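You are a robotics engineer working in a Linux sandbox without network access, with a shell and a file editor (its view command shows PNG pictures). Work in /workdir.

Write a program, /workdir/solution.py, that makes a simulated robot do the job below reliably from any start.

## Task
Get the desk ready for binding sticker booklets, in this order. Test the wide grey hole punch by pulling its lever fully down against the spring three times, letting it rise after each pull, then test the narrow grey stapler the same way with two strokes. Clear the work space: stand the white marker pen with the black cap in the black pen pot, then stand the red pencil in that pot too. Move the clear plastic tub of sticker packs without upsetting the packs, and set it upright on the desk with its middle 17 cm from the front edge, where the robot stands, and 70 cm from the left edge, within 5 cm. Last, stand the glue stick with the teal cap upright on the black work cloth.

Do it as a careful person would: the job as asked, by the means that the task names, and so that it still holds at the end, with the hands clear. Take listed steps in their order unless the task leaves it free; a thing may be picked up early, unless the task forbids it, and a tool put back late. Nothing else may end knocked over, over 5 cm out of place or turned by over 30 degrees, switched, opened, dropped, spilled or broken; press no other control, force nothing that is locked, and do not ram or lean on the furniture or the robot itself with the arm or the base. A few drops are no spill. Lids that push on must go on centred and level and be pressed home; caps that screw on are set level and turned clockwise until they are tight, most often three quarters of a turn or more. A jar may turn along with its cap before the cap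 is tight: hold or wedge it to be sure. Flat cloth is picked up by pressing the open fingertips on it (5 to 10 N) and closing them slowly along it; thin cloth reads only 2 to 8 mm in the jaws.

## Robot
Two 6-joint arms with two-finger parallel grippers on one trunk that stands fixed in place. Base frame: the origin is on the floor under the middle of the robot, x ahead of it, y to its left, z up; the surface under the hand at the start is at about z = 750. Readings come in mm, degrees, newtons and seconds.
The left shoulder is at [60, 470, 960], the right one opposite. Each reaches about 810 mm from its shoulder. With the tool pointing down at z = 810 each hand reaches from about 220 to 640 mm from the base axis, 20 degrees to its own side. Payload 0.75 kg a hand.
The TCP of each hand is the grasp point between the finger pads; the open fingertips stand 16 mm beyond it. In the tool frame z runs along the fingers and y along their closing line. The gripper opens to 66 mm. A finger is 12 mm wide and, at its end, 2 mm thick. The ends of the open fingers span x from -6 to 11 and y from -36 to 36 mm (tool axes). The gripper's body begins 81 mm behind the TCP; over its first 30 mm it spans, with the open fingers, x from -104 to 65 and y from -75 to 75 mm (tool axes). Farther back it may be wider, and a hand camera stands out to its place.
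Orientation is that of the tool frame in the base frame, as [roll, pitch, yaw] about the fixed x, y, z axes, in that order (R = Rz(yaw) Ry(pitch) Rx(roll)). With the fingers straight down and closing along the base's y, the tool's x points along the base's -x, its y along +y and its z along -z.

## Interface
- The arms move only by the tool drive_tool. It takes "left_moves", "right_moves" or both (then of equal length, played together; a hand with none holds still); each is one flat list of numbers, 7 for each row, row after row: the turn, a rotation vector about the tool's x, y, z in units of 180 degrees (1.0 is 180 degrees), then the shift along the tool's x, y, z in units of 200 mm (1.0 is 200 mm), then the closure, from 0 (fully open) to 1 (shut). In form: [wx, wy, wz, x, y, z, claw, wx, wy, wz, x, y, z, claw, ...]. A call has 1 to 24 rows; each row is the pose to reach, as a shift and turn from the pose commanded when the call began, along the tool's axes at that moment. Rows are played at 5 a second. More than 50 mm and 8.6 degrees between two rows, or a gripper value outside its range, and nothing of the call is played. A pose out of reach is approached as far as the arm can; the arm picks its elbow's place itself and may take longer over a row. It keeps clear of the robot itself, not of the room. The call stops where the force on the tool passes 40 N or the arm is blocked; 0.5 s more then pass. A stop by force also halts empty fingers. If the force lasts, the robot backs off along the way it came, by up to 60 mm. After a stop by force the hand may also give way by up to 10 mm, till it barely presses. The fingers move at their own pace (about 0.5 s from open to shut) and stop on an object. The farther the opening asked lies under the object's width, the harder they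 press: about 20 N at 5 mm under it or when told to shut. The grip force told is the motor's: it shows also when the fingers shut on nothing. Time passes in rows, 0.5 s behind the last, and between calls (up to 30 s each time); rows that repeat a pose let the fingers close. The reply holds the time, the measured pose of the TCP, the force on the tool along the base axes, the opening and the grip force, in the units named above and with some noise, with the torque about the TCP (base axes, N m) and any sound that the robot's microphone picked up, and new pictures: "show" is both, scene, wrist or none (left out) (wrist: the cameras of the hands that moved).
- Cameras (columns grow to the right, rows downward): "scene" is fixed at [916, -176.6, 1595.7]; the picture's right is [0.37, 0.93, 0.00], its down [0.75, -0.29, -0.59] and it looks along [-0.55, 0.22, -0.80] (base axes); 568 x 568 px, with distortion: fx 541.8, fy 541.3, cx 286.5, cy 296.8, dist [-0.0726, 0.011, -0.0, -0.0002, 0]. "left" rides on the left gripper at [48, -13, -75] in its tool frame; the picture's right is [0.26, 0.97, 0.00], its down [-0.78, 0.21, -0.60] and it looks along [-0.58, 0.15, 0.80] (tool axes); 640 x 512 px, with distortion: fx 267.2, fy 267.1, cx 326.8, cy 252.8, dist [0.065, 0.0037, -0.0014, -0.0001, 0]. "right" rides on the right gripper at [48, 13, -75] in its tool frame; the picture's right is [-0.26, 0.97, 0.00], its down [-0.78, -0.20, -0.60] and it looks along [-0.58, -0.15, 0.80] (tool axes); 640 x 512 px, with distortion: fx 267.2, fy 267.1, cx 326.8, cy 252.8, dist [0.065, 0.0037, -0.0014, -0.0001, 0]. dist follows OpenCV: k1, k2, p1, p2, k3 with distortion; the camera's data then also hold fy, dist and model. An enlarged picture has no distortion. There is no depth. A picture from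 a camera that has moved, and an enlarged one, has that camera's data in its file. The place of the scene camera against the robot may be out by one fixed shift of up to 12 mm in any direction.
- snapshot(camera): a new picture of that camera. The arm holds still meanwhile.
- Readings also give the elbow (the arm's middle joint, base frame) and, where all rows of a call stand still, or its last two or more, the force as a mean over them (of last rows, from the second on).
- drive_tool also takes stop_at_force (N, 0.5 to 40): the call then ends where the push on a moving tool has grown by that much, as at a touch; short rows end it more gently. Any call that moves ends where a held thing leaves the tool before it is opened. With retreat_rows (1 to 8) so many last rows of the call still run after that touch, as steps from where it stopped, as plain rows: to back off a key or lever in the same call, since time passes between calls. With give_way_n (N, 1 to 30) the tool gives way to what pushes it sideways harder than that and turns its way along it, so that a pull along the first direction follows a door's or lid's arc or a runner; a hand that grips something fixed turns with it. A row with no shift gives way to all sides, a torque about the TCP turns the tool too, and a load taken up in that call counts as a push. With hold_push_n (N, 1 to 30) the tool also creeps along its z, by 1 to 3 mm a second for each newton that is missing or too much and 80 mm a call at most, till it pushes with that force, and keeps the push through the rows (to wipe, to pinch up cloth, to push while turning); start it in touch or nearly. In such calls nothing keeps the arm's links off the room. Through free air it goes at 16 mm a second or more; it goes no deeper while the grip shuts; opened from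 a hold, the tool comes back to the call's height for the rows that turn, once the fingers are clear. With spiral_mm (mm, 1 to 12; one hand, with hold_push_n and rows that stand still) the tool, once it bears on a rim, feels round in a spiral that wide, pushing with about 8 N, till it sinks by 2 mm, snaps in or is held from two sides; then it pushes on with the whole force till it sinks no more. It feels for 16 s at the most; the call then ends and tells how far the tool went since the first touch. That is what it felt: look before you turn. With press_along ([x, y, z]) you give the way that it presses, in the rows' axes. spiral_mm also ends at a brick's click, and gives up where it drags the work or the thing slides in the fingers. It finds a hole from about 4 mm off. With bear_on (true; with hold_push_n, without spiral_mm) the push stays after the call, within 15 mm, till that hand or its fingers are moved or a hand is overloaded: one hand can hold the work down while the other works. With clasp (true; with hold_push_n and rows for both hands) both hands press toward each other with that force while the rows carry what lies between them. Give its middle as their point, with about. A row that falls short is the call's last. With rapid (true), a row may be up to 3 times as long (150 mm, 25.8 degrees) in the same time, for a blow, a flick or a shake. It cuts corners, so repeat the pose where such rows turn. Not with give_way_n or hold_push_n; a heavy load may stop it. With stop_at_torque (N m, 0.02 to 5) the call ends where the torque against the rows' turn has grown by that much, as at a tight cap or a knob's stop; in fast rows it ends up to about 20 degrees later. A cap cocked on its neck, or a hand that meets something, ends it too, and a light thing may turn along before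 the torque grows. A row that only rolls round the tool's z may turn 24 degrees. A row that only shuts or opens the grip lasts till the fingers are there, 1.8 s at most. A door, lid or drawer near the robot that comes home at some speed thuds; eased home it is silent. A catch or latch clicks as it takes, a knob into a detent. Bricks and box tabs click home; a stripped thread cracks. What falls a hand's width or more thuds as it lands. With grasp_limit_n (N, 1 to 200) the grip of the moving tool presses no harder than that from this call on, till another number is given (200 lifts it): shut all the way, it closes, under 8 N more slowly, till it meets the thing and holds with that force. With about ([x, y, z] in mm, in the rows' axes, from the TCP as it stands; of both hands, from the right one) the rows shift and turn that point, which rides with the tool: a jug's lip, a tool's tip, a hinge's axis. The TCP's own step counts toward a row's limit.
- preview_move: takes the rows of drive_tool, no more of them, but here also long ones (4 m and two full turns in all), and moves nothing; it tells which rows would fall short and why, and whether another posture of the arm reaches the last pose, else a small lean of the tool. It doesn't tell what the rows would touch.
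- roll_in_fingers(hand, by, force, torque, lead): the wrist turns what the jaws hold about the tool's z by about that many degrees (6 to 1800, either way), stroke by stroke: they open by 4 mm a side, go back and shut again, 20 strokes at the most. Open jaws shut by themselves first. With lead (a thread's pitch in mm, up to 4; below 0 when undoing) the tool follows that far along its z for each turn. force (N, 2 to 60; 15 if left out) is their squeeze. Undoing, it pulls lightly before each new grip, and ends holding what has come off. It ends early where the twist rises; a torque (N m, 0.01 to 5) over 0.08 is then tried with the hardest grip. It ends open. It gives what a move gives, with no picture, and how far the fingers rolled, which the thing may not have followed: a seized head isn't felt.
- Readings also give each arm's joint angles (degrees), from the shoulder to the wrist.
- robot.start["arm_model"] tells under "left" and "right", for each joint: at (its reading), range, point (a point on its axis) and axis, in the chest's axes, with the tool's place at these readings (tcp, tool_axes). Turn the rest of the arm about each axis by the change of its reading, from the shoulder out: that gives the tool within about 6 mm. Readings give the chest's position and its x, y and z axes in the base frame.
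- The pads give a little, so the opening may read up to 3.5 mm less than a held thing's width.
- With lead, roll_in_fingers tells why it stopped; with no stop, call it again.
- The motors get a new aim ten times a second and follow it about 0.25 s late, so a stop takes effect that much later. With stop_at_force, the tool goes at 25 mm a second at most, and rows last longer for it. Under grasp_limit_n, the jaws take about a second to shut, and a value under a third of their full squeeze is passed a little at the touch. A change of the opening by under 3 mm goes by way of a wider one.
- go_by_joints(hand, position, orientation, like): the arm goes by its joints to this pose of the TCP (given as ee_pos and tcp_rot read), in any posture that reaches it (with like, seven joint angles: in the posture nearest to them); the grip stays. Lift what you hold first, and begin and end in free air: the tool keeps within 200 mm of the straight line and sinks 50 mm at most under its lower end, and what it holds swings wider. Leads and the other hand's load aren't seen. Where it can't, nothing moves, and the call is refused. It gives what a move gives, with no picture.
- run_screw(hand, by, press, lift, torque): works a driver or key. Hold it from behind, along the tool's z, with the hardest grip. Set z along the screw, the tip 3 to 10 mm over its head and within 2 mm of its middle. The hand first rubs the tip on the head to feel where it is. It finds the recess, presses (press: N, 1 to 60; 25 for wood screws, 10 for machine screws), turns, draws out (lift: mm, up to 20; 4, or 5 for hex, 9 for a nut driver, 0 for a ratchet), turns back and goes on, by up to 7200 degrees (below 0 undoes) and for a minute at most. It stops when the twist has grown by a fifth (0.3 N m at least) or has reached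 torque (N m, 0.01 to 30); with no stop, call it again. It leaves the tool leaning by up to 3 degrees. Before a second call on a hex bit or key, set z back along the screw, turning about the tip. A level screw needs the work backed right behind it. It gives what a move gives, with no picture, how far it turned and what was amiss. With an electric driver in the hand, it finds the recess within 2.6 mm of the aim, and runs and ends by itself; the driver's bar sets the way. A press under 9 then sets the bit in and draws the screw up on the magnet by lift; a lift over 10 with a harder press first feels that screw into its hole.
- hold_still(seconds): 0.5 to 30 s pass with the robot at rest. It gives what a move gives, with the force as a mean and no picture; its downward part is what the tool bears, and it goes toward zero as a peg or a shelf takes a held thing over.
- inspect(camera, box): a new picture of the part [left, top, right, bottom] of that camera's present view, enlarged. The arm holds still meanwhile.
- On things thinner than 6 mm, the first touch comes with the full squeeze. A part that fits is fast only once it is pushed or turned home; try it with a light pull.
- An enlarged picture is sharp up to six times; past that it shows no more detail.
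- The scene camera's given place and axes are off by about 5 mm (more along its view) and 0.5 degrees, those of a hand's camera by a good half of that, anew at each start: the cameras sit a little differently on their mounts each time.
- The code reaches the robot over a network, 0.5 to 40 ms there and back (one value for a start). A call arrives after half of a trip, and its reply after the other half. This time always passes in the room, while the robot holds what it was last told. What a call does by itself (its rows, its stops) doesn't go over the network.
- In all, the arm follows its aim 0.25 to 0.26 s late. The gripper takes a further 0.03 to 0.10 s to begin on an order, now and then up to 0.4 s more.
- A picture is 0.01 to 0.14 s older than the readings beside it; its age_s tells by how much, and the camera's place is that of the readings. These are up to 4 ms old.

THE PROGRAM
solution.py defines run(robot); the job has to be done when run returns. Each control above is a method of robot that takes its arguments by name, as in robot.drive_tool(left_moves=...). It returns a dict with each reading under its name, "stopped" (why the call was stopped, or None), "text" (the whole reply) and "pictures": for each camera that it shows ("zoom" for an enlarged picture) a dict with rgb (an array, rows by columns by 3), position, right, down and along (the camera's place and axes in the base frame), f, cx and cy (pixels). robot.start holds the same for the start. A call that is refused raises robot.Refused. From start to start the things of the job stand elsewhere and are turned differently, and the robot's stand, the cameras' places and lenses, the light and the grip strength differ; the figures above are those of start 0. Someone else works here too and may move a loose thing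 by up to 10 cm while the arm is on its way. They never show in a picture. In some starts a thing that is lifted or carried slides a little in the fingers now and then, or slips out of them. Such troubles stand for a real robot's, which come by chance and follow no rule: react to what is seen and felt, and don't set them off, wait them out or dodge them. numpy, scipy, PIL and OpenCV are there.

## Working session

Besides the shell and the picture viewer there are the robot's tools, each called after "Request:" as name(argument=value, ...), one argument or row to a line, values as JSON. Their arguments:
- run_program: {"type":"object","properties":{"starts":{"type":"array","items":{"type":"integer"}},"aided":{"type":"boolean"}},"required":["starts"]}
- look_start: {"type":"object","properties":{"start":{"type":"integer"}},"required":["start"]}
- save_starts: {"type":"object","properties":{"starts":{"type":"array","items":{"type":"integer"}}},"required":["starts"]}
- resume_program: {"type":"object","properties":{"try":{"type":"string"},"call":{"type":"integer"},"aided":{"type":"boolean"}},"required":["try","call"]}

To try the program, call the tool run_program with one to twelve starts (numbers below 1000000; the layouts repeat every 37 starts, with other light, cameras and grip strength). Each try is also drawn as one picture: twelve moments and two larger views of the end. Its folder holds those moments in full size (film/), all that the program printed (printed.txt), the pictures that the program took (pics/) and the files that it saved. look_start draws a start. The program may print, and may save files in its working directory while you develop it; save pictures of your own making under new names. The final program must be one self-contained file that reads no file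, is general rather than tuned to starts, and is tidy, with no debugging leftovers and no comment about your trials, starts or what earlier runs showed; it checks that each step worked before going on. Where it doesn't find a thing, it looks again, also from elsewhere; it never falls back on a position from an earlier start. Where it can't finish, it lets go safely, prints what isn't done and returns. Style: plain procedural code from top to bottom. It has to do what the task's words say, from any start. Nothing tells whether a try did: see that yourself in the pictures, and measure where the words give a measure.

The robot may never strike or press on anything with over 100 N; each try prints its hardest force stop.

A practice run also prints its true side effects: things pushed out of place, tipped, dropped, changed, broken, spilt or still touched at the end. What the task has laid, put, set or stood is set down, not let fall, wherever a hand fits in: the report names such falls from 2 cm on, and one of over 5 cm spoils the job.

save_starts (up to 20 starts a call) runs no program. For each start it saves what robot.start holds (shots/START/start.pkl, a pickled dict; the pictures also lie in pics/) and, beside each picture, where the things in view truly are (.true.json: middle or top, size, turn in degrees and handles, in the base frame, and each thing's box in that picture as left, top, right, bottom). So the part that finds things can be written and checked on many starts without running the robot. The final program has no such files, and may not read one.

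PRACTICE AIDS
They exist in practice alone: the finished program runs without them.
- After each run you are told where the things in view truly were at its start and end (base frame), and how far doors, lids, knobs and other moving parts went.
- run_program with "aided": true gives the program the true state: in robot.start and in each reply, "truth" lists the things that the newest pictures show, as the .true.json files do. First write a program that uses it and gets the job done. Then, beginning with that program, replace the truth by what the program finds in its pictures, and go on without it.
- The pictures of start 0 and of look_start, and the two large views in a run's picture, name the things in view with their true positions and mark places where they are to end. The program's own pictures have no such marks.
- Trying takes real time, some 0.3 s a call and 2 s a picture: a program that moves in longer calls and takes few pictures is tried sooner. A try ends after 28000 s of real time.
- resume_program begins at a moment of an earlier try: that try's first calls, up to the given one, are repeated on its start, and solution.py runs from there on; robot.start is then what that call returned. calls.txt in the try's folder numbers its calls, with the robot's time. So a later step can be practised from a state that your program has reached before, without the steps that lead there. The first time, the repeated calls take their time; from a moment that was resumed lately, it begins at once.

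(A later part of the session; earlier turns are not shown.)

```bash
cd /workdir/dev/parts; cat 40_pictures.py 50_finding.py
```

```text
# ------------------------------------------------------------------------------------------------ pictures

WOOD_TINT = np.array([0.29, 0.36])


def eye_pose(job, view):
    """The calibrated pose of the camera that took a picture."""
    if view["camera"] == "scene":
        return view["told_eye"] @ twist(job["scene_error"])
    hand, arm = view["camera"], job[view["camera"]]
    mount = np.linalg.inv(tool_at(hand, view["joints"][hand])) @ view["told_eye"]
    tool = shifted(tool_at(hand, view["joints"][hand] + arm["offsets"]), arm["base_error"])
    return tool @ mount @ twist(arm["mount_error"])


def make_view(job, camera, picture):
    view = {"camera": camera, "rgb": np.asarray(picture["rgb"]),
            "lens": np.array([[picture["f"], 0, picture["cx"]], [0, picture.get("fy", picture["f"]), picture["cy"]],
                              [0, 0, 1]]),
            "dist": np.array(picture.get("dist", np.zeros(5)), float),
            "told_eye": frame(picture["position"], Rotation.from_matrix(
                np.transpose([picture["right"], picture["down"], picture["along"]])).as_matrix()),
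            "joints": {hand: read_joints(job, hand) for hand in SIDE},
            "openings": {hand: opening_of(job, hand) for hand in SIDE}}
    view["eye"] = eye_pose(job, view)
    view["colours"] = colour_maps(job, view)
    view["open"] = unblocked(job, view)
    return view


def look(job, camera):
    view = make_view(job, camera, job["robot"].snapshot(camera=camera)["pictures"][camera])
    job["last_view"][camera] = view
    return view


def zoom(job, camera, point, radius):
    """An enlarged picture of the surroundings of a point; None if the camera does not see it."""
    last = job["last_view"][camera]
    height, width = last["rgb"].shape[:2]
    (u, v), depth = project(last, point), (point - last["eye"][:3, 3]) @ last["eye"][:3, 2]
    if depth < 50 or not (0 < u < width and 0 < v < height):
        return None
    half = int(np.clip(last["lens"][0, 0] * radius / depth, height / 12, height / 2 - 2))
    u, v = int(np.clip(u, half, width - half)), int(np.clip(v, half, height - half))
    reply = job["robot"].inspect(camera=camera, box=[u - half, v - half, u + half, v + half])
    return make_view(job, camera, reply["pictures"]["zoom"])


def project(view, points):
    """The pixels of points in the base frame; points behind the camera fall far outside the picture."""
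    x, y, z = np.moveaxis((np.asarray(points, float) - view["eye"][:3, 3]) @ view["eye"][:3, :3], -1, 0)
    k1, k2, p1, p2, _ = view["dist"]
    ahead = z > 0.35 * np.hypot(x, y)
    x, y = x / np.where(ahead, z, 1e9), y / np.where(ahead, z, 1e9)
    r2 = x * x + y * y
    scale = 1 + k1 * r2 + k2 * r2 * r2
    u = view["lens"][0, 0] * (x * scale + 2 * p1 * x * y + p2 * (r2 + 2 * x * x)) + view["lens"][0, 2]
    v = view["lens"][1, 1] * (y * scale + p1 * (r2 + 2 * y * y) + 2 * p2 * x * y) + view["lens"][1, 2]
    return np.where(ahead[..., None], np.stack([u, v], -1), -9999)


def sample(image, pixels):
    grid = np.float32(pixels if pixels.ndim == 3 else pixels[None])
    values = cv2.remap(image, grid[..., 0], grid[..., 1], cv2.INTER_LINEAR)
    return values if pixels.ndim == 3 else values[0]


def level_grid(xs, ys, z):
    return np.stack(np.broadcast_arrays(xs[:, None], ys[None, :], z), -1).astype(float)


def ramp(values, low, high):
    return np.clip((values - low) / (high - low), 0, 1)


def colour_maps(job, view):
    """How much each pixel is of each colour, judged against the desk's wood in the same picture."""
    logs = np.log(cv2.GaussianBlur(np.float32(view["rgb"]), (0, 0), 0.6) + 6)
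    a, b, level = logs[..., 0] - logs[..., 1], logs[..., 1] - logs[..., 2], logs.mean(-1)
    wood = job["wood"].get(view["camera"], np.r_[WOOD_TINT, 4.6])
    for spread in (0.17, 0.1):
        like = (np.abs(a - wood[0]) < spread) & (np.abs(b - wood[1]) < spread)
        if like.mean() > 0.05:
            wood = np.array([np.median(a[like]), np.median(b[like]), np.median(level[like])])
    job["wood"][view["camera"]] = wood
    a, b, level = a - wood[0], b - wood[1], level - wood[2]
    greyness = -(a * WOOD_TINT[0] + b * WOOD_TINT[1]) / (WOOD_TINT @ WOOD_TINT)
    redness = (a * WOOD_TINT[1] - b * WOOD_TINT[0]) / np.linalg.norm(WOOD_TINT)
    grey = ramp(greyness, 0.45, 0.8) * ramp(greyness, 1.7, 1.35) * ramp(np.abs(redness), 0.25, 0.15)
    maps = {"wood": ramp(greyness, 0.7, 0.35) * ramp(greyness, -0.8, -0.5) * ramp(np.abs(redness), 0.2, 0.1),
            "light": grey * ramp(level, -0.15, 0.25), "white": grey * ramp(level, 0.2, 0.65),
            "dark": np.maximum(grey * ramp(level, 0.0, -0.4), ramp(level, -0.9, -1.3)),
            "red": ramp(redness, 0.12, 0.35) * ramp(greyness, 0.9, 0.6), "level": level,
            "bright": ramp(level, -0.1, 1.0) * ramp(greyness, 0.3, 0.7),
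            "teal": ramp(a, -0.55, -0.85) * ramp(np.abs(b + 0.36), 0.3, 0.18), "blue": ramp(b, -0.6, -0.85),
            "green": ramp(a, -0.4, -0.55) * ramp(b, -0.2, 0), "yellow": ramp(b, 0.3, 0.6) * ramp(a, -0.4, -0.25)}
    return {name: np.float32(image) for name, image in maps.items()}


def unblocked(job, view):
    """1 where a picture shows neither the arms nor the camera's own fingers."""
    mask = np.ones(view["rgb"].shape[:2], np.float32)
    for hand in SIDE:
        joints, opening = as_true(job, hand, view["joints"][hand]), view["openings"][hand]
        if hand == view["camera"]:
            wedge = np.array([[x * half, opening / 2 + y, z] for x in (-1, 1) for z, half, reach in
                              ((19, 9, 6), (-20, 14, 26), (-38, 18, 60), (-72, 24, 70)) for y in (-3, reach)])
            for sign in (-1, 1):
                rays = place(np.linalg.inv(view["eye"]) @ tool_at(hand, joints), wedge * [1, sign, 1])
                pixels = rays[:, :2] / np.maximum(rays[:, 2:], 2) * view["lens"][0, 0] + view["lens"][:2, 2]
                cv2.fillConvexPoly(mask, cv2.convexHull(np.int32(np.clip(pixels, -2e4, 2e4))), 0)
        else:
            balls = np.r_[arm_balls(hand, joints, opening), rod_balls(shoulder(hand), elbow(hand, joints), 36)]
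            depths = (balls[:, :3] - view["eye"][:3, 3]) @ view["eye"][:3, 2]
            for pixel, radius, depth in zip(project(view, balls[:, :3]), balls[:, 3], depths):
                if pixel[0] > -9000:
                    cv2.circle(mask, np.int32(pixel), int(view["lens"][0, 0] * (1.2 * radius + 2) / depth), 0, -1)
    return mask


def gather(views, colour, points):
    """The mean colour value of points over the views that show them, and how many views do."""
    total, count = 0, 0
    for view in views:
        pixels = project(view, points)
        shown = sample(view["open"], pixels)
        total, count = total + shown * sample(view["colours"][colour], pixels), count + shown
    return total / np.maximum(count, 1), count


# --------------------------------------------------------------------------------------------- calibration

GRAIN_STEP = 1.5
GRAIN_XS, GRAIN_YS = np.arange(80, 900, GRAIN_STEP), np.arange(-850, 950, GRAIN_STEP)


def grain(view):
    """The desk's grain seen from above, and where the picture shows it."""
    pixels = project(view, level_grid(GRAIN_XS, GRAIN_YS, DESK))
    wood = cv2.erode(np.float32(sample(view["colours"]["wood"] * view["open"], pixels) > 0.7), np.ones((3, 3)))
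    level = sample(view["colours"]["level"], pixels)
    mean = cv2.GaussianBlur(level * wood, (0, 0), 4) / (cv2.GaussianBlur(wood, (0, 0), 4) + 1e-3)
    return cv2.GaussianBlur(np.clip(level - mean, -0.15, 0.15) * wood, (0, 0), 0.7), wood


def sight_lines(view, points):
    return unit(place(np.linalg.inv(view["eye"]), points))


def match_grain(scene, view, reach):
    """Pairs of sight lines, of the scene camera and of a hand's camera, to the same spots of the grain."""
    (known, known_wood), (seen, seen_wood), half = grain(scene), grain(view), 14
    margin, size = half + reach, (2 * half + 1, 2 * half + 1)
    usable = (cv2.blur(seen_wood, size) > 0.85) & (cv2.blur(known_wood, size) > 0.5)
    spots = np.argwhere(usable[margin:-margin - 1:9, margin:-margin - 1:9]) * 9 + margin
    pairs = []
    for i, j in np.random.default_rng(0).permutation(spots)[:150]:
        fit = cv2.matchTemplate(known[i - margin:i + margin + 1, j - margin:j + margin + 1],
                                seen[i - half:i + half + 1, j - half:j + half + 1], cv2.TM_CCOEFF_NORMED)
        _, peak, _, (c, r) = cv2.minMaxLoc(fit)
        if peak > 0.65 and 0 < r < 2 * reach and 0 < c < 2 * reach:
            low, high = np.array([fit[r - 1, c], fit[r, c - 1]]), np.array([fit[r + 1, c], fit[r, c + 1]])
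            shift = np.array([r, c]) - reach + 0.5 * (low - high) / (low - 2 * peak + high - 1e-9)
            spot = np.array([GRAIN_XS[i], GRAIN_YS[j], DESK])
            pairs.append([spot + np.r_[shift * GRAIN_STEP, 0], spot])
    pairs = np.reshape(pairs, (-1, 2, 3))
    return sight_lines(scene, pairs[:, 0]), sight_lines(view, pairs[:, 1])


def set_errors(job, errors):
    job["scene_error"] = errors[:6]
    for hand, own in zip(SIDE, np.split(errors[6:], 2)):
        job[hand]["offsets"], job[hand]["mount_error"], job[hand]["base_error"] = np.split(own, [6, 12])


def mismatch(job, scene, view, pairs):
    """By how many thousandths of a radian the hand camera's sight lines miss the spots."""
    eye = eye_pose(job, scene)
    rays = pairs[0] @ eye[:3, :3].T
    spots = eye[:3, 3] + rays * (DESK - eye[2, 3]) / rays[:, 2:]
    return 1000 * (unit(place(np.linalg.inv(eye_pose(job, view)), spots)) - pairs[1])


def calibrate(job, scene, views):
    """Fit the joints' offsets and the cameras' errors so that all pictures agree on the desk's grain."""
    spread = np.r_[0.5, 0.5, 0.5, 11, 11, 11,
                   np.tile([1, 0.5, 0.6, 3.5, 2, 2.5, 0.3, 0.3, 0.3, 2.5, 2.5, 3.5, 4, 4, 3], 2)]

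    def residuals(errors, matches, scale):
        set_errors(job, errors * spread)
        misses = [mismatch(job, scene, view, pairs) / scale for view, pairs in matches]
        return np.concatenate([(miss / (1 + (miss ** 2).sum(1, keepdims=True)) ** 0.42).ravel() * 0.5
                               for miss in misses] + [errors])

    errors = np.zeros(len(spread))
    for reach, scales in ((45, (60, 15, 5)), (12, (8, 2.5)), (4, (2,))):
        matches = [(view, match_grain(scene, view, reach)) for view in views]
        for scale in scales:
            errors = least_squares(residuals, errors, args=(matches, scale), max_nfev=25, ftol=1e-4).x
        set_errors(job, errors * spread)
        for view in [scene] + views:
            view["eye"] = eye_pose(job, view)
    for view in [scene] + views:
        view["open"] = unblocked(job, view)
    agreed = [view["camera"] for view, pairs in matches
              if (np.linalg.norm(mismatch(job, scene, view, pairs), axis=1) < 5).sum() >= 15]
    return all(agreed.count(hand) >= 3 for hand in SIDE)


# ------------------------------------------------------------------------------------------ finding things

WORK_SPACE = (470, 0), (300, 660)


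def sleeve(start, end, radius, count=6, around=8):
    """Points on a cylinder round the x axis."""
    angles = np.arange(count * around) * 2 * np.pi * (1 + 1 / (count * around)) / around
    return np.c_[np.linspace(start, end, len(angles)), radius * np.cos(angles), radius * np.sin(angles)]


def outline(length, width, rounding, z, count=48):
    """Points round a level rectangle with these half sides, widened all round by the rounding."""
    angles = np.radians(np.arange(0, 360, 5) + 2.5)
    ways = np.c_[np.cos(angles), np.sin(angles)]
    corners = np.sign(ways) * [length, width] + rounding * ways
    corners = np.r_[corners, corners[:1]]
    along = np.r_[0, np.cumsum(np.linalg.norm(np.diff(corners, axis=0), axis=1))]
    spots = np.linspace(0, along[-1], count, endpoint=False)
    return np.c_[np.interp(spots, along, corners[:, 0]), np.interp(spots, along, corners[:, 1]), np.full(count, z)]


def sloped(points, rise):
    return points + points[:, :1] * rise * UP


def resting(height, yaws):
    return [frame((0, 0, DESK + height), turn_z(yaw)) for yaw in yaws]


# A look is a list of (colour, weight, points in the thing's own frame). Rods lie along their x axis, and the
# levers rise toward +x. A footprint is the half length, half width, rounding and height of the thing as an obstacle.
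KINDS = {
    "hole punch": {
        "look": [("light", 0.8, sloped(outline(39, 47, 4, 52, 40), 0.38)),
                 ("light", 0.2, sloped(outline(15, 22, 6, 56, 12), 0.38)),
                 ("light", -0.8, sloped(outline(47, 55, 5, 52, 40), 0.38)),
                 ("wood", -0.3, outline(42, 47, 6, 6, 32)), ("wood", 0.3, outline(48, 53, 10, 3, 32))],
        "rests": resting(0, range(0, 360, 10)), "footprint": (46, 51, 7, 76), "least": 0.6,
        "handle": (37, 0, 72), "stroke": 18.5},
    "stapler": {
        "look": [("light", 1.0, sleeve(-70, 56, 9, 5) @ turn_y(-6).T + [0, 0, 47]),
                 ("light", -0.6, sleeve(-70, 56, 24, 5) @ turn_y(-6).T + [0, 0, 47]),
                 ("light", -0.2, np.r_[sleeve(-92, -80, 8, 1), sleeve(66, 78, 8, 1)] @ turn_y(-6).T + [0, 0, 47]),
                 ("wood", -0.3, outline(66, 10, 6, 5, 32)), ("wood", 0.3, outline(70, 14, 12, 3, 32))],
        "rests": resting(0, range(0, 360, 6)), "footprint": (66, 10, 10, 60), "least": 0.55,
        "handle": (40, 0, 58), "stroke": 14.5},
    "marker": {
        "look": [("white", 0.7, sleeve(-15, 58, 5)), ("white", -0.5, sleeve(-15, 58, 14)),
                 ("white", -0.3, np.r_[sleeve(-32, -19, 4, 2), sleeve(62, 75, 4, 2)]),
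                 ("dark", 0.45, np.r_[sleeve(-65, -20, 6, 4), sleeve(62, 66, 6, 1)]),
                 ("dark", -0.3, np.r_[sleeve(-65, -20, 14, 4), sleeve(-76, -70, 5, 1), sleeve(70, 76, 5, 1)])],
        "rests": resting(9, range(0, 360, 6)), "footprint": (60, 0, 10, 19), "least": 0.45,
        "length": 135.0, "radius": 9.0, "insets": {1: 13, -1: 15}, "tip_height": 0.5},
    "pencil": {
        "look": [("red", 1.0, sleeve(-67, 62, 2)), ("red", -0.6, sleeve(-67, 62, 7)),
                 ("red", -0.3, np.r_[sleeve(-84, -71, 1.5, 2), sleeve(65, 75, 1.5, 2)]),
                 ("wood", -0.15, sleeve(65, 85, 2, 2)), ("wood", 0.15, sleeve(-92, -72, 2, 2))],
        "rests": resting(4, range(0, 360, 3)), "footprint": (82, 0, 5, 9), "least": 0.52,
        "length": 172.0, "radius": 4.0, "insets": {1: 16, -1: 27}, "tip_height": -3.0},
    "glue stick": {
        "look": [("teal", 0.7, sleeve(10, 44, 8)), ("teal", -0.4, sleeve(10, 44, 19)),
                 ("teal", -0.2, np.r_[sleeve(-20, -4, 4, 2), sleeve(56, 70, 4, 2)]),
                 ("light", 0.3, sleeve(-46, 0, 8)), ("light", -0.15, sleeve(-46, 0, 19))],
        "rests": [frame((0, 0, DESK + 48.5), turn_y(-90))] + resting(12.5, range(0, 360, 10)),
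        "footprint": (37, 0, 13, 26), "least": 0.35,
        "length": 97.0, "radius": 12.5, "insets": {1: 22}, "tip_height": 2.0},
    "pen pot": {
        "look": [("dark", 0.5, np.r_[outline(0, 0, 36, 4, 24), outline(0, 0, 22, 4, 12)]),
                 ("dark", -0.5, outline(0, 0, 46, 3)), ("wood", -0.3, outline(0, 0, 38, 4)),
                 ("wood", 0.3, outline(0, 0, 46, 3)), ("wood", -0.8, outline(0, 0, 40, 96)),
                 ("wood", 0.8, outline(0, 0, 46, 96))],
        "rests": resting(0, [0]), "footprint": (0, 0, 45, 176), "least": 0.48},
    "tub": {
        "look": [("bright", 1.5, outline(89, 53.5, 19, 65, 80)), ("bright", -0.75, outline(89, 53.5, 25, 65, 80)),
                 ("bright", -0.75, outline(89, 53.5, 13, 65, 80)),
                 ("wood", -0.3, outline(80, 45, 15, 62)), ("wood", 0.3, outline(89, 53.5, 30, 62))],
        "rests": resting(0, range(0, 180, 3)), "footprint": (89, 53.5, 21, 72), "least": 0.35},
    "desk corner": {
        "look": [("wood", 1.0, np.array([[x, -y, 0] for a in range(15, 135, 10) for x, y in ((a, 8), (8, a))])),
                 ("wood", -1.0, np.array([[x, -y, 0] for a in range(-5, 135, 10) for x, y in ((a, -8), (-8, a))]))],
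        "rests": resting(0, [0]), "least": 0.72},
}


def likeness(views, look_of, poses):
    """How well the pictures show this look at each of the poses."""
    total = 0
    for colour, weight, points in look_of:
        placed = np.einsum("nij,kj->nki", poses[:, :3, :3], points) + poses[:, None, :3, 3]
        values, counts = gather(views, colour, placed)
        total = total + weight * values.mean(1) / np.maximum(np.minimum(counts, 1).mean(1), 0.6)
    return total


def refine(views, look_of, pose, spread, rounds=7):
    """Move a pose to where the look fits best. The spread is a turn and a shift along the base's axes."""
    chance, mean, spread = np.random.default_rng(0), np.zeros(6), np.array(spread, float)

    def varied(steps):
        poses = np.tile(pose, (len(steps), 1, 1))
        poses[:, :3, :3] = Rotation.from_rotvec(steps[:, :3], degrees=True).as_matrix() @ pose[:3, :3]
        poses[:, :3, 3] += steps[:, 3:]
        return poses

    for _ in range(rounds):
        steps = mean + spread * chance.standard_normal((60 * np.count_nonzero(spread), 6))
        best = steps[np.argsort(-likeness(views, look_of, varied(steps)))[:len(steps) // 9]]
        mean, spread = best.mean(0), 0.75 * best.std(0) + 0.25 * spread
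    return varied(mean[None])[0], likeness(views, look_of, varied(mean[None]))[0]


def settle_on_desk(views, kind, pose):
    turning = 3.0 if len(kind["rests"]) > 1 and not stands(pose) else 0.0
    return refine(views, kind["look"], pose, (0, 0, turning, 4, 4, 0))


def search(views, kind, middle, half):
    """A few rough resting poses, within a rectangle of the desk, at which the pictures may show a thing."""
    step, border = 3.0, 48
    xs, ys = (np.arange(m - h - border * step, m + h + border * step, step) for m, h in zip(middle, half))
    inner, layers, best, rests = (slice(border, -border),) * 2, {}, -9.0, 0
    for k, rest in enumerate(kind["rests"]):
        total = np.zeros((len(xs) - 2 * border, len(ys) - 2 * border), np.float32)
        for colour, weight, points in kind["look"]:
            for i, j, level in np.round(place(rest, points) / [step, step, 2 * step]).astype(int):
                if (colour, level) not in layers:
                    layers[colour, level] = gather(views, colour, level_grid(xs, ys, level * 2 * step))[0]
                total += weight / len(points) * layers[colour, level][border + i:i - border or None,
                                                                      border + j:j - border or None]
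        best, rests = np.maximum(best, total), np.where(total > best, k, rests)
    found = []
    for _ in range(3):
        i, j = np.unravel_index(best.argmax(), best.shape)
        found.append(shifted(kind["rests"][rests[i, j]], [xs[i + border], ys[j + border], 0]))
        best[max(i - 6, 0):i + 7, max(j - 6, 0):j + 7] = -9
    return found


def best_fit(views, kind, middle, half, rough_views=None, before=None):
    """The resting pose at which the pictures show a thing, or None. A pose near the one before is preferred."""
    def worth(pose, fit):
        if before is None:
            return fit
        turn, shift = difference(before, pose)
        return fit - 0.08 * (np.linalg.norm(shift) > 12) - 0.12 * (np.linalg.norm(turn) > 100 and "length" in kind)

    guesses = search(rough_views or views, kind, middle, half) + ([] if before is None else [before])
    fits = [settle_on_desk(views, kind, pose) for pose in guesses]
    pose, fit = max(fits, key=lambda found: worth(*found))
    TRACE("fit", [n for n in KINDS if KINDS[n] is kind], pose[:3, 3], round(heading(pose[:2, 0])), [round(float(f), 2) for _, f in fits])
    return pose if fit > kind["least"] else None


def stands(pose):
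    return pose[2, 0] > 0.7


def note(job, name, pose):
    """Remember where a thing rests. The tub's y axis is kept toward the wall that faced the robot at first."""
    kind = KINDS[name]
    if name == "tub":
        pose = pose if pose[:3, 1] @ job["tub_front"] > 0 else pose @ frame(axes=turn_z(180))
        job["tub_front"] = pose[:3, 1]
    *shape, height = (0, 0, kind["radius"], kind["length"]) if stands(pose) else kind["footprint"]
    job["things"][name] = {"pose": pose, "block": (*pose[:2, 3], heading(pose[:2, 0]), *shape, DESK + height)}


def spot(job, name, views, rough_views=None):
    """Search the pictures for a thing, round its last place or else all over the work space, and note where it is."""
    before = where(job, name) if name in job["things"] else None
    area = WORK_SPACE if before is None else (before[:2, 3], (125, 125))
    pose = best_fit(views, KINDS[name], *area, rough_views, before)
    if pose is not None:
        note(job, name, pose)
    return pose is not None


def where(job, name):
    return job["things"][name]["pose"]
```

```bash
cd /workdir/dev/parts; cat 55_survey.py 60_levers.py 65_holding.py
```

```text
# -------------------------------------------------------------------------------------------------- survey

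PARKED = {"left": frame((280, 625, 1050), pointing(35, 0, 0)), "right": frame((280, -625, 1050), pointing(-35, 0, 0))}
LOOKOUTS = {
    "left": [((330, 470, 1040), (80, 55, 155)), ((520, 330, 1060), (0, 45, 165)), ((470, 60, 1040), (-45, 40, 155)),
             ((330, 330, 980), (-30, 10, 110)), ((340, 130, 1000), (-45, 20, 0)), ((330, 330, 980), (0, 0, 0)),
             ((380, 200, 1000), (0, 10, -100))],
    "right": [((350, -330, 980), (0, 0, -90)), ((400, -300, 1000), (10, 20, 0)), ((300, -200, 960), (50, 0, 0)),
              ((330, -120, 980), (45, 10, 100)), ((380, -150, 1030), (70, 55, 160)), ((480, -300, 1040), (20, 45, 150))]}
CORNER_LOOKOUTS = [((380, 200, 1000), (0, 10, -100)), ((330, 400, 1000), (10, 15, -80)), ((300, 600, 1000), (20, 15, -80))]
ON_DESK = ["hole punch", "stapler", "marker", "pencil", "pen pot", "tub", "glue stick"]


def park(job, *hands):
    for hand in hands:
        if np.linalg.norm(difference(true_pose(job, hand), PARKED[hand])[1]) > 30:
            travel(job, hand, PARKED[hand])


def look_round(job, rise=0):
    """A scene picture with the arms out of the way, and the pictures that the hands take on a round each."""
    job["keep_out"].append(UNSURVEYED)
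    try:
        park(job, *SIDE)
        views = [look(job, "scene")]
        for hand in SIDE:
            set_fingers(job, hand, FULL_OPENING)
            for position, orientation in LOOKOUTS[hand]:
                travel(job, hand, frame(position + rise * UP, pointing(*orientation)))
                views.append(look(job, hand))
            park(job, hand)
    finally:
        job["keep_out"].pop()
    return views


def find_tub_goal(job, views):
    """Where the tub is to stand, measured from the front left corner of the desk."""
    outward = [view for view in views if view["camera"] == "left" and view["eye"][1, 2] > 0.4]
    corner = best_fit(outward, KINDS["desk corner"], (150, 900), (200, 330)) if outward else None
    for position, orientation in CORNER_LOOKOUTS:
        if corner is None:
            travel(job, "left", frame(position, pointing(*orientation)))
            corner = best_fit([look(job, "left")], KINDS["desk corner"], (150, 900), (200, 330))
    if corner is None:
        raise RuntimeError("the desk's edges were not found")
    return corner[:3, 3] + [170, -700, 0]


def survey(job):
    """Calibrate the arms and the cameras, find the things and measure the desk."""
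    views = look_round(job)
    if not calibrate(job, views[0], views[1:]):
        views += look_round(job, 30)[1:]
        if not calibrate(job, views[0], views[1:]):
            raise RuntimeError("the cameras could not be calibrated")
    job["things"] = {}
    for name in ON_DESK:
        if not spot(job, name, views, rough_views=views[:1]) and not spot(job, name, views):
            find_again(job, name)
    behind_tub = where(job, "tub") @ frame((0, -185, 0))
    job["keep_out"] = [(*behind_tub[:2, 3], heading(behind_tub[:2, 0]), 220, 100, 0, DESK + 110)]
    job["tub_goal"] = find_tub_goal(job, views)


def find_again(job, name):
    """Look for a thing all over the work space: from the scene camera, then from the hands."""
    job["things"].pop(name, None)
    park(job, *SIDE)
    scene = look(job, "scene")
    if not spot(job, name, [scene]) and not spot(job, name, look_round(job, 15)):
        raise RuntimeError(f"the {name} was not found")


def refresh(job):
    """Take the hands out of the way and note where the things stand now, as far as the scene camera shows them."""
    park(job, *SIDE)
    scene = look(job, "scene")
    for name in list(job["things"]):
        pose, fit = settle_on_desk([scene], KINDS[name], where(job, name))
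        if fit < KINDS[name]["least"] or np.linalg.norm(pose[:3, 3] - where(job, name)[:3, 3]) > 10:
            spot(job, name, [view for view in [zoom(job, "scene", pose[:3, 3], 220)] if view is not None] or [scene])


def close_views(job, hand, point, radius):
    return [view for view in (look(job, hand), zoom(job, "scene", point, radius)) if view is not None]


def approach(job, name, plan, height):
    """Hover over a thing and look, until it lies where it was expected. Gives the hand and its pose at the thing."""
    if name not in job["things"]:
        find_again(job, name)
    for _ in range(6):
        before = where(job, name)
        hand, pose = plan(job, name)
        park(job, OTHER[hand])
        if opening_of(job, hand) < FULL_OPENING - 5:
            set_fingers(job, hand, FULL_OPENING)
        travel(job, hand, tool_at(hand, above(hand, pose, height)))
        if not spot(job, name, close_views(job, hand, before[:3, 3], 170)):
            find_again(job, name)
            continue
        turn, shift = difference(before, where(job, name))
        if np.linalg.norm(shift) < 9 and np.linalg.norm(turn) < 7:
            return hand, where(job, name) @ np.linalg.inv(before) @ pose
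    raise RuntimeError(f"the {name} does not stay in its place")


def room_at(job, hand, pose, opening, *ignored):
    """How far the hand stays from the desk (but for its fingers) and the things; very little if out of reach."""
    joints = reach_joints(hand, pose)
    if joints is None:
        return -99.0
    balls, fingers = arm_balls(hand, joints, opening), 2 * len(FINGER_BALLS)
    return min(block_gaps(balls, blocks_but(job, *ignored)).min(), (balls[fingers:, 2] - balls[fingers:, 3]).min() - DESK)


def ease(hand, pose):
    """How many degrees the joints stay from their limits and from a stretch at which friction reads as a push."""
    joints = solve_joints(hand, pose)
    return min((joints - JOINT_LOW).min(), (JOINT_HIGH - joints).min(), joints[2] - STRETCHED)


# -------------------------------------------------------------------------------------------------- levers

def plan_press(job, name):
    """A hand and its pose with the shut fingertips on the lever's handle."""
    handle, options = place(where(job, name), KINDS[name]["handle"]), []
    for hand in SIDE:
        away = handle - shoulder(hand)
        for lean in (0, 12, 24):
            for turn in (0, 90, 180, 270):
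                axes = pointing(heading(away), lean, heading(away) - heading(where(job, name)[:2, 0]) + turn)
                pose = frame(handle - 16 * axes[:, 2], axes)
                room = min(room_at(job, hand, shifted(pose, rise * UP), 0, name) for rise in (-25, 40))
                worth = min(room, 20) + min(ease(hand, pose), 30) / 2 - lean - np.linalg.norm(away) / 20 + 3 * (turn % 180 > 0)
                options.append((worth, room, hand, pose))
    _, room, hand, pose = max(options, key=lambda option: option[0])
    if room < 0:
        raise RuntimeError(f"no hand gets at the {name}")
    return hand, pose


def stroke(job, hand, touch, full):
    """Press a lever down until it goes no farther, and let it rise. True if it went its full way against a stop."""
    def depth():
        return touch[2, 3] - true_pose(job, hand)[2, 3]

    move(job, hand, shifted(touch, 6 * UP), within=2.0)
    stopped, at_stop = move(job, hand, shifted(touch, (1 - full) * UP), step=4.0, learn=False, push=11.0), False
    for _ in range(6):
        if stopped or at_stop or depth() > full + 9:
            break
        before, aim = depth(), solve_joints(hand, job[hand]["aim"])
        stopped = play(job, hand, [tool_at(hand, aim - 5.0 * yielding(hand, aim))] * 3)
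        force = job["reading"][hand + "_ft_force"][2]
        TRACE("press", depth(), force, true_pose(job, hand)[:3, 3] - touch[:3, 3], job["reading"][hand + "_ft_force"], stopped)
        at_stop = depth() - before < 0.9 and force > 22
    reached = depth()
    let_up(job, hand, shifted(touch, 18 * UP))
    return (at_stop or bool(stopped)) and abs(reached - full) < 8


def let_up(job, hand, goal):
    """Take the push off without a jerk, and rise to the goal."""
    arm = job[hand]
    play(job, hand, [tool_at(hand, read_joints(job, hand))] * 2)
    arm["direction"] = np.zeros(6)
    move(job, hand, goal, step=8.0, learn=False)


def test_lever(job, name, strokes):
    """Work a lever until it has been fully down so many times in all."""
    counts = job["strokes"]
    if counts.setdefault(name, 0) < strokes:
        hand, touch = approach(job, name, plan_press, 70)
        set_fingers(job, hand, 0)
        while counts[name] < strokes and stroke(job, hand, touch, KINDS[name]["stroke"]):
            counts[name] += 1
        move(job, hand, tool_at(hand, above(hand, touch, 70)))
    if counts[name] < strokes:
        raise RuntimeError(f"the {name} did not go fully down")


# ------------------------------------------------------------------------------------ taking and letting go

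def holds(job):
    """Whether the fingers still stand as far apart as the thing is wide."""
    grip = job["grip"]
    return grip is not None and max(0.45, grip["width"] - 5) < opening_of(job, grip["hand"]) < grip["width"] + 4


def check_grip(job, stopped=None):
    if not holds(job):
        raise RuntimeError(f"the {job['grip']['name']} is not in the fingers")
    if stopped:
        raise RuntimeError(f"the hand was stopped with the {job['grip']['name']}")


def take(job, name, hand, pose, width, opening, shape, clear=14):
    """Lower the fingers round a thing, from a height at which they clear it, and shut them.

    The thing's shape is a set of spheres in its own frame.
    """
    set_fingers(job, hand, opening)
    if move(job, hand, shifted(pose, clear * UP), within=1.5) or move(job, hand, pose, step=4.0, learn=False) \
            or true_pose(job, hand)[2, 3] - pose[2, 3] > 8:
        raise RuntimeError(f"the fingers did not get round the {name}")
    set_fingers(job, hand, 0)
    held = np.linalg.inv(true_pose(job, hand)) @ where(job, name)
    TRACE("take", name, difference(pose, true_pose(job, hand)), opening_of(job, hand), job["reading"][hand + "_ft_force"])
    job["grip"] = {"name": name, "hand": hand, "width": width, "opening": opening, "held": held, "shape": shape,
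                   "home": true_pose(job, hand)}
    del job["things"][name]
    check_grip(job)


def held_pose(job):
    return true_pose(job, job["grip"]["hand"]) @ job["grip"]["held"]


def load_of(job):
    return carry_balls(job["grip"]["held"], job["grip"]["shape"])


def carry(job, goal, within=None):
    travel(job, job["grip"]["hand"], goal, load_of(job), within)
    check_grip(job)


def lift(job, height):
    hand = job["grip"]["hand"]
    check_grip(job, move(job, hand, tool_at(hand, above(hand, true_pose(job, hand), height)), step=10.0))


def nearest_rest(name, pose):
    """The pose in which a thing would rest on the desk right under this one."""
    rest = max(KINDS[name]["rests"], key=lambda rest: abs(rest[2, 0] - pose[2, 0]) * -1)
    return frame((*pose[:2, 3], rest[2, 3]), rest[:3, :3] if stands(rest) else turn_z(heading(pose[:2, 0])))


def release(job, opening, away):
    """Open the fingers, note where the thing should have come to rest, and draw the hand off along the given way."""
    grip = job["grip"]
    hand = grip["hand"]
    note(job, grip["name"], nearest_rest(grip["name"], held_pose(job)))
    job["grip"] = None
    set_fingers(job, hand, opening)
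    move(job, hand, shifted(true_pose(job, hand), away), step=10.0, learn=False)


def set_down(job, pose):
    """Lower the held thing to the tool pose at which it rests on the desk, and let go."""
    grip = job["grip"]
    hand = grip["hand"]
    check_grip(job, move(job, hand, shifted(pose, 10 * UP), within=2.0, step=8.0))
    check_grip(job, move(job, hand, pose, step=3.0, learn=False, push=2.0))
    TRACE("down", difference(pose, true_pose(job, hand)), job["reading"][hand + "_ft_force"])
    TRUE(job, "sticker tub", "glue stick")
    set_fingers(job, hand, grip["width"] + 5)
    release(job, grip["opening"], 30 * (UP - pose[:3, 2]))


def let_go(job):
    """Put down what is held, open the fingers and take the hands out of the way."""
    grip = job["grip"]
    if holds(job):
        hand = grip["hand"]
        if grip["name"] == "tub":
            rest = nearest_rest("tub", held_pose(job)) @ np.linalg.inv(grip["held"])
        else:
            rest = grip["home"]
            carry(job, tool_at(hand, above(hand, rest, 35)))
        set_down(job, rest)
    elif grip is not None:
        release(job, grip["opening"], 50 * UP)
    park(job, *SIDE)
```

```bash
cd /workdir/dev/parts; cat 70_rods.py
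```

```text
# ---------------------------------------------------------------------------------------------- lying rods

# A rod is taken near one end with the hand leaning along it, so that a turn of the wrist can stand it up.
END_GRIPS = [(50, 0), (45, 0), (40, 0), (35, 0), (30, 0), (25, 0), (35, 180), (30, 180), (25, 180)]
MIDDLE_GRIPS = [(0, 0), (0, 180), (15, 0), (15, 180), (30, 0), (30, 180)]


def rod_opening(name):
    return 2 * KINDS[name]["radius"] + 20


def rod_grip(name, rod, along, end, lean, roll):
    """The tool pose with the fingertips' lower corners on the desk beside a spot of the rod."""
    axes = pointing(heading(-end * rod[:2, 0]), lean, roll)
    corner = np.r_[place(rod, [along, 0, 0])[:2], DESK + KINDS[name]["tip_height"]]
    return frame(corner - axes @ [6 * np.cos(np.radians(roll)), 0, 16], axes)


def grip_room(job, name, hand, pose):
    return min(room_at(job, hand, shifted(pose, rise * UP), rod_opening(name), name) for rise in (0, 50))


def best_end_grip(job, name, hand, rod):
    """The worth of the best grip at an end of the rod, and its tool pose; None if there is no such grip."""
    options = []
    for end, inset in KINDS[name]["insets"].items():
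        for lean, roll in END_GRIPS:
            pose = rod_grip(name, rod, end * (KINDS[name]["length"] / 2 - inset), end, lean, roll)
            room = grip_room(job, name, hand, pose)
            if room > 3:
                options.append((min(lean, 46) + min(room, 12) + min(ease(hand, pose), 12) - inset, pose))
    return max(options, key=lambda option: option[0], default=None)


def plan_relay(job, name, taker):
    """A grip at the rod's middle, and a tool pose that lays it where the taker can get it by an end."""
    rod, grips = where(job, name), []
    for hand in SIDE:
        for end in (1, -1):
            for lean, roll in MIDDLE_GRIPS:
                pose = rod_grip(name, rod, 0, end, lean, roll)
                room = grip_room(job, name, hand, pose)
                if room > 0:
                    grips.append((lean - min(room, 10) - min(ease(hand, pose), 10), hand, pose))
    places = [frame((x, y, rod[2, 3]), turn_z(yaw)) for x in range(280, 520, 30) for y in range(-560, 561, 40)
              for yaw in range(0, 360, 30)]
    places.sort(key=lambda new: np.linalg.norm(new[:3, 3] - rod[:3, 3]) + angle_between(new[:3, 0], rod[:3, 0]) / 2)
    for new in places:
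        if block_gaps(carry_balls(new, rod_shape(name)), blocks_but(job, name)).min() < 25:
            continue
        grip = best_end_grip(job, name, taker, new)
        if grip is not None and grip[0] > 62 - max(KINDS[name]["insets"].values()):
            for _, hand, pose in sorted(grips, key=lambda option: option[0]):
                if grip_room(job, name, hand, new @ np.linalg.inv(rod) @ pose) > 8:
                    return hand, pose, new @ np.linalg.inv(rod) @ pose
    raise RuntimeError(f"no hand gets at the {name}")


def rod_shape(name):
    half, radius = KINDS[name]["length"] / 2, KINDS[name]["radius"]
    return rod_balls([radius - half, 0, 0], [half - radius, 0, 0], radius + 1)


def take_rod(job, name, hand, pose):
    take(job, name, hand, pose, 2 * KINDS[name]["radius"], rod_opening(name), rod_shape(name))
    held = job["grip"]["held"]
    along = unit(held[:3, 0] * [1, 0, 1])
    job["grip"]["held"] = frame(held[:3, 3] * [1, 0, 1], np.c_[along, [0, 1, 0], np.cross(along, [0, 1, 0])])
    lift(job, 40)


def take_by_end(job, name, taker):
    """Pick a lying rod up by an end; where it lies awkwardly, lay it somewhere better first."""
    def plan(job, name):
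        grip = best_end_grip(job, name, taker, where(job, name))
        return plan_relay(job, name, taker)[:2] if grip is None else (taker, grip[1])

    for _ in range(3):
        hand, pose = approach(job, name, plan, 55)
        along = place(np.linalg.inv(where(job, name)), pose[:3, 3] + 16 * pose[:3, 2])[0]
        if abs(along) > 15:
            take_rod(job, name, hand, pose)
            job["grip"]["end"] = np.sign(along)
            return
        hand, pose, laid = plan_relay(job, name, taker)
        park(job, OTHER[hand])
        travel(job, hand, tool_at(hand, above(hand, pose, 55)))
        take_rod(job, name, hand, pose)
        carry(job, shifted(laid, 35 * UP))
        set_down(job, shifted(laid, 2 * UP))
    raise RuntimeError(f"the {name} could not be taken by an end")


def tip_in_tool(job):
    """The frame at the free tip of the held rod, with its z up the rod, in the tool's frame."""
    grip = job["grip"]
    return grip["held"] @ frame((-grip["end"] * KINDS[grip["name"]]["length"] / 2, 0, 0), turn_y(90 * grip["end"]))


def upright_over(job, tip, azimuth):
    """The tool pose that holds the rod upright with its tip here and the fingers pointing toward the azimuth."""
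    tool = np.linalg.inv(tip_in_tool(job))
    return frame(tip, turn_z(azimuth - heading(tool[:2, 2]))) @ tool


def measure_held(job, views):
    """Fit the held rod to the pictures. True if they show it."""
    grip = job["grip"]
    tool, look_of = true_pose(job, grip["hand"]), KINDS[grip["name"]]["look"]
    pinch = frame(tool[:3, 3] + 14 * tool[:3, 2], tool[:3, :3])
    guesses = np.array([pinch @ frame(axes=turn_y(swing)) @ np.linalg.inv(pinch) @ tool @ grip["held"]
                        @ frame((slide, 0, 0)) for swing in range(-40, 41, 2) for slide in range(-20, 21, 5)])
    guess = guesses[likeness(views, look_of, guesses).argmax()]
    rod, fit = refine(views, look_of, guess, (1.5, 1.5, 0, 2.5, 2.5, 2.5), 9)
    TRACE("held", round(float(fit), 2), difference(tool @ grip["held"], rod), "tip", (rod @ np.linalg.inv(grip["held"]) @ tip_in_tool(job))[:3, 3], "axis", rod[:3, 0] * 57.3)
    if fit > 0.35:
        grip["held"] = np.linalg.inv(tool) @ rod
    return fit > 0.35


# ------------------------------------------------------------------------------------------------- pen pot

POT_FLOOR, POT_RIM, OVER_POT = DESK + 4, DESK + 98, 195.0
# The thin pens lean on the rim: colour, radius, length, distance of the foot and of the top from the middle.
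POT_PENS = [("yellow", 4, 172, 22, 42), ("green", 4, 172, 22, 42), ("blue", 5.5, 142, 19, 37),
            ("red", 5.5, 142, 19, 37), ("dark", 5.5, 142, 19, 37)]
# The upper part of a standing marker, from its top down: with a red plug, with a black plug or with a black cap.
MARKER_TOPS = {
    "red": [("red", 1.0, sleeve(0, 5, 6, 3)), ("red", -0.7, sleeve(-4, 10, 14, 3)), ("light", 0.4, sleeve(12, 40, 5, 3))],
    1: [("dark", 0.6, sleeve(0, 6, 6, 3)), ("dark", -0.4, sleeve(-4, 10, 14, 3)), ("light", 0.6, sleeve(10, 45, 6, 4)),
        ("light", -0.4, sleeve(10, 45, 14, 4))],
    -1: [("dark", 1.0, sleeve(2, 48, 6)), ("dark", -0.7, sleeve(-4, 40, 14)), ("light", 0.3, sleeve(54, 75, 5, 3))]}


def watch_pot(job, hand):
    """Bring a hand to where its camera sees the pot and the air over it from the side."""
    pot = where(job, "pen pot")[:3, 3]
    away = (pot - shoulder(hand)) * [1, 1, 0]
    spot_xy = shoulder(hand) + unit(away) * min(np.linalg.norm(away) - 360, 640)
    travel(job, hand, frame((*spot_xy[:2], DESK + 290), pointing(heading(away), 42, 0)))
    look(job, hand)


def pot_views(job, watcher, top):
    """Enlarged pictures of the pot, up to this height, from the scene camera and from the watching hand."""
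    middle = np.r_[where(job, "pen pot")[:2, 3], (DESK + top) / 2]
    views = [zoom(job, camera, middle, (top - DESK) / 2 + 45) for camera in ("scene", watcher)]
    return [view for view in views if view is not None]


def marker_top(job, views, look_of, others):
    """The pose (x down the marker, from its top) at which a marker of this look stands in the pot, and its fit."""
    pot = where(job, "pen pot")[:3, 3]
    tops = [pot + [x, y, 139] for x in range(-33, 34, 3) for y in range(-33, 34, 3) if np.hypot(x, y) < 35]
    poses = np.array([frame(top, turn_y(90)) for top in tops
                      if all(np.linalg.norm(top - other[:3, 3]) > 15 for other in others)])
    return refine(views, look_of, poses[likeness(views, look_of, poses).argmax()], (3, 3, 0, 2, 2, 1), 5)


def pot_contents(job, views):
    """Spheres along each thing that stands in the pot, measured from the middle of the pot."""
    pot, contents, tops = where(job, "pen pot"), {}, []
    for colour, radius, length, foot, top in POT_PENS:
        leaning = frame((foot, 0, 4), turn_y(np.degrees(np.arcsin((top - foot) / length)) - 90))
        poses = np.array([pot @ frame(axes=turn_z(azimuth)) @ leaning for azimuth in range(0, 360, 3)])
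        look_of = [(colour, 1.0, sleeve(80, length - 22, radius / 2)), (colour, -0.7, sleeve(80, length - 22, 2 * radius))]
        fits = likeness(views, look_of, poses)
        TRACE("pen", colour, fits.argmax() * 3, round(float(fits.max()), 2))
        if fits.max() > 0.15:
            contents[colour + " pen"] = carry_balls(poses[fits.argmax()], rod_balls([0, 0, 0], [length - radius, 0, 0], radius))
    for name, key in (("red marker", "red"), ("marker", job["potted"].get("marker"))):
        if key is not None:
            top, fit = marker_top(job, views, MARKER_TOPS[key], tops)
            TRACE("top", key, top[:3, 3] - pot[:3, 3], top[:3, 0] * 57.3, round(float(fit), 2))
            if fit > 0.25:
                tops.append(top)
                contents[name] = carry_balls(top, rod_balls([6, 0, 0], [100, 0, 0], 9.5))
    return {name: balls - np.r_[pot[:3, 3], 0] for name, balls in contents.items()}


def study_pot(job, watcher):
    """Find the pot and what stands in it, with the other hand out of the way. Gives the pictures."""
    park(job, OTHER[watcher])
    for _ in range(3):
        watch_pot(job, watcher)
        before, views = where(job, "pen pot")[:3, 3], pot_views(job, watcher, DESK + 180)
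        if not spot(job, "pen pot", views):
            find_again(job, "pen pot")
        elif np.linalg.norm(where(job, "pen pot")[:3, 3] - before) < 30:
            job["contents"] = pot_contents(job, views)
            return views
    raise RuntimeError("the pen pot does not stay in its place")


def pencil_in_pot(job, views, red_pen):
    """Whether a second red rod, apart from the red pen, rises out of the pot."""
    pot, spots = where(job, "pen pot")[:3, 3], np.array([[x, y, 0] for x in range(-44, 45, 4) for y in range(-44, 45, 4)])
    tops = spots[np.linalg.norm(spots, axis=1) < 46] + 148 * UP
    if red_pen is not None:
        tops = tops[np.linalg.norm(tops - red_pen[-1, :3], axis=1) > 11]
    slants = [turn_z(azimuth) @ turn_y(90 + slant) for slant in (3, 9, 15) for azimuth in range(0, 360, 45)]
    poses = np.array([frame(pot + top, axes) for top in tops for axes in slants])
    look_of = [("red", 1.0, sleeve(0, 45, 2, 3)), ("red", -0.7, sleeve(0, 45, 8, 3))]
    best, fit = refine(views, look_of, poses[likeness(views, look_of, poses).argmax()], (2, 2, 0, 1, 1, 0), 4)
    TRACE("pencil top", best[:3, 3] - pot, round(float(fit), 2))
    return fit > 0.45


def plan_entry(job, refused):
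    """The freest spot in the pot for the held rod, from the pot's middle; how low to let go; where the fingers point."""
    grip, pot = job["grip"], where(job, "pen pot")[:3, 3]
    hand, radius = grip["hand"], grip["width"] / 2
    contents = np.concatenate([np.c_[outline(0, 0, 40, 99), np.full(48, 3)], *job["contents"].values(), *refused])
    spots = np.array([[x, y, 0] for x in range(-30, 31, 2) for y in range(-30, 31, 2) if np.hypot(x, y) < 33])
    gaps = np.linalg.norm(spots[:, None, :2] - contents[:, :2], axis=-1) - contents[:, 3] - radius
    upper = gaps[:, contents[:, 2] > POT_RIM - DESK].min(1)
    entry = spots[(upper + 0.4 * gaps.min(1)).argmax()]
    obstacles, fingers, options = contents + np.r_[pot, 0], np.r_[finger_balls(grip["width"] + 6), HAND_BALLS], []
    for azimuth in range(-180, 180, 6):
        low, high = (upright_over(job, pot + entry + height * UP, azimuth) for height in (POT_FLOOR - DESK, OVER_POT))
        room = min(room_at(job, hand, pose, grip["width"], "pen pot") for pose in (low, high))
        if room > 5 and straight_way(hand, [high, low]):
            for drop in (4, 8, 12):
                gap = min(ball_gap(carry_balls(shifted(low, rise * UP), fingers), obstacles)
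                          for rise in (drop, drop + 12, drop + 24))
                worth = min(gap, 5) - drop / 4 + min(ease(hand, low), ease(hand, high), 20) / 4 + min(room, 25) / 5
                options.append((worth, azimuth, drop, gap))
    if not options:
        raise RuntimeError("the hand cannot get over the pen pot")
    _, azimuth, drop, gap = max(options)
    TRACE("entry", entry, "room", upper.max(), "azimuth", azimuth, "drop", drop, "gap", gap, len(options))
    return entry, POT_FLOOR - DESK + drop, azimuth


def tip_pose(job):
    return true_pose(job, job["grip"]["hand"]) @ tip_in_tool(job)


def line_up(job, watcher, refused):
    """Hold the rod upright over the freest spot of the pot. Gives that spot, how low to let go, and the azimuth."""
    length = KINDS[job["grip"]["name"]]["length"]
    for _ in range(5):
        before = where(job, "pen pot")[:3, 3]
        entry, floor, azimuth = plan_entry(job, refused)
        carry(job, upright_over(job, before + entry + OVER_POT * UP, azimuth))
        views = pot_views(job, watcher, DESK + OVER_POT + length)
        if not spot(job, "pen pot", views):
            raise RuntimeError("the pen pot is not where it was")
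        if not measure_held(job, views):
            raise RuntimeError("the held rod is not to be seen")
        if np.linalg.norm(where(job, "pen pot")[:3, 3] - before) > 12:
            watch_pot(job, watcher)
            job["contents"] = pot_contents(job, pot_views(job, watcher, DESK + 180))
        elif angle_between(tip_pose(job)[:3, 2], UP) < 8:
            return entry, floor, azimuth
    raise RuntimeError("the rod could not be lined up over the pen pot")


def lower_into_pot(job, watcher, entry, floor, azimuth):
    """Lower the rod in stages, looking at it and the pot after each. True if its tip has got down into the pot."""
    hand, length = job["grip"]["hand"], KINDS[job["grip"]["name"]]["length"]
    pot = where(job, "pen pot")[:3, 3]
    for height in (153, POT_RIM - DESK):
        goal = pot + entry + height * UP
        stopped = move(job, hand, upright_over(job, goal, azimuth), within=1.5 if height > 150 else None, step=6.0)
        check_grip(job)
        views = pot_views(job, watcher, goal[2] + length)
        seen = measure_held(job, views)
        TRACE("at", tip_pose(job)[:3, 3] - goal, job["reading"][hand + "_ft_force"])
        TRUE(job)
        moved = np.linalg.norm(settle_on_desk(views, KINDS["pen pot"], where(job, "pen pot"))[0][:3, 3] - pot) > 8 \
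            or likeness(views, KINDS["pen pot"]["look"], where(job, "pen pot")[None])[0] < 0.25
        if stopped or moved or seen and (np.linalg.norm(tip_pose(job)[:3, 3] - goal) > 14
                                         or angle_between(tip_pose(job)[:3, 2], UP) > 12):
            return False
    move(job, hand, upright_over(job, pot + entry + floor * UP, azimuth), step=6.0, learn=False)
    check_grip(job)
    TRACE("bottom", tip_pose(job)[:3, 3] - pot - entry, job["reading"][hand + "_ft_force"])
    pot_views(job, watcher, DESK + 200); TRUE(job)
    return tip_pose(job)[2, 3] < DESK + floor + 12


def insert(job, watcher):
    grip, refused = job["grip"], []
    hand = grip["hand"]
    for _ in range(4):
        entry, floor, azimuth = line_up(job, watcher, refused)
        if lower_into_pot(job, watcher, entry, floor, azimuth):
            job["potted"][grip["name"]] = grip["end"]
            release(job, grip["width"] + 7, -50 * true_pose(job, hand)[:3, 2] + 15 * UP)
            del job["things"][grip["name"]]
            return
        refused.append(np.array([[*entry[:2], 100, 2]]))
        move(job, hand, shifted(true_pose(job, hand), (DESK + OVER_POT - tip_pose(job)[2, 3]) * UP), step=10.0)
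    raise RuntimeError(f"the {grip['name']} does not go down into the pot")


def stand_in_pot(job, name):
    hand = min(SIDE, key=lambda side: np.linalg.norm(shoulder(side) - where(job, "pen pot")[:3, 3]))
    if name not in job["potted"]:
        if "contents" not in job:
            study_pot(job, OTHER[hand])
        take_by_end(job, name, hand)
        TRUE(job)
        watch_pot(job, OTHER[hand])
        insert(job, OTHER[hand])
    red_pen = job["contents"].get("red pen")
    views = study_pot(job, OTHER[hand])
    TRUE(job)
    if not (pencil_in_pot(job, views, red_pen) if name == "pencil" else name in job["contents"]) \
            and spot(job, name, look_round(job, 15)):
        del job["potted"][name]
        raise RuntimeError(f"the {name} is not in the pot")
```

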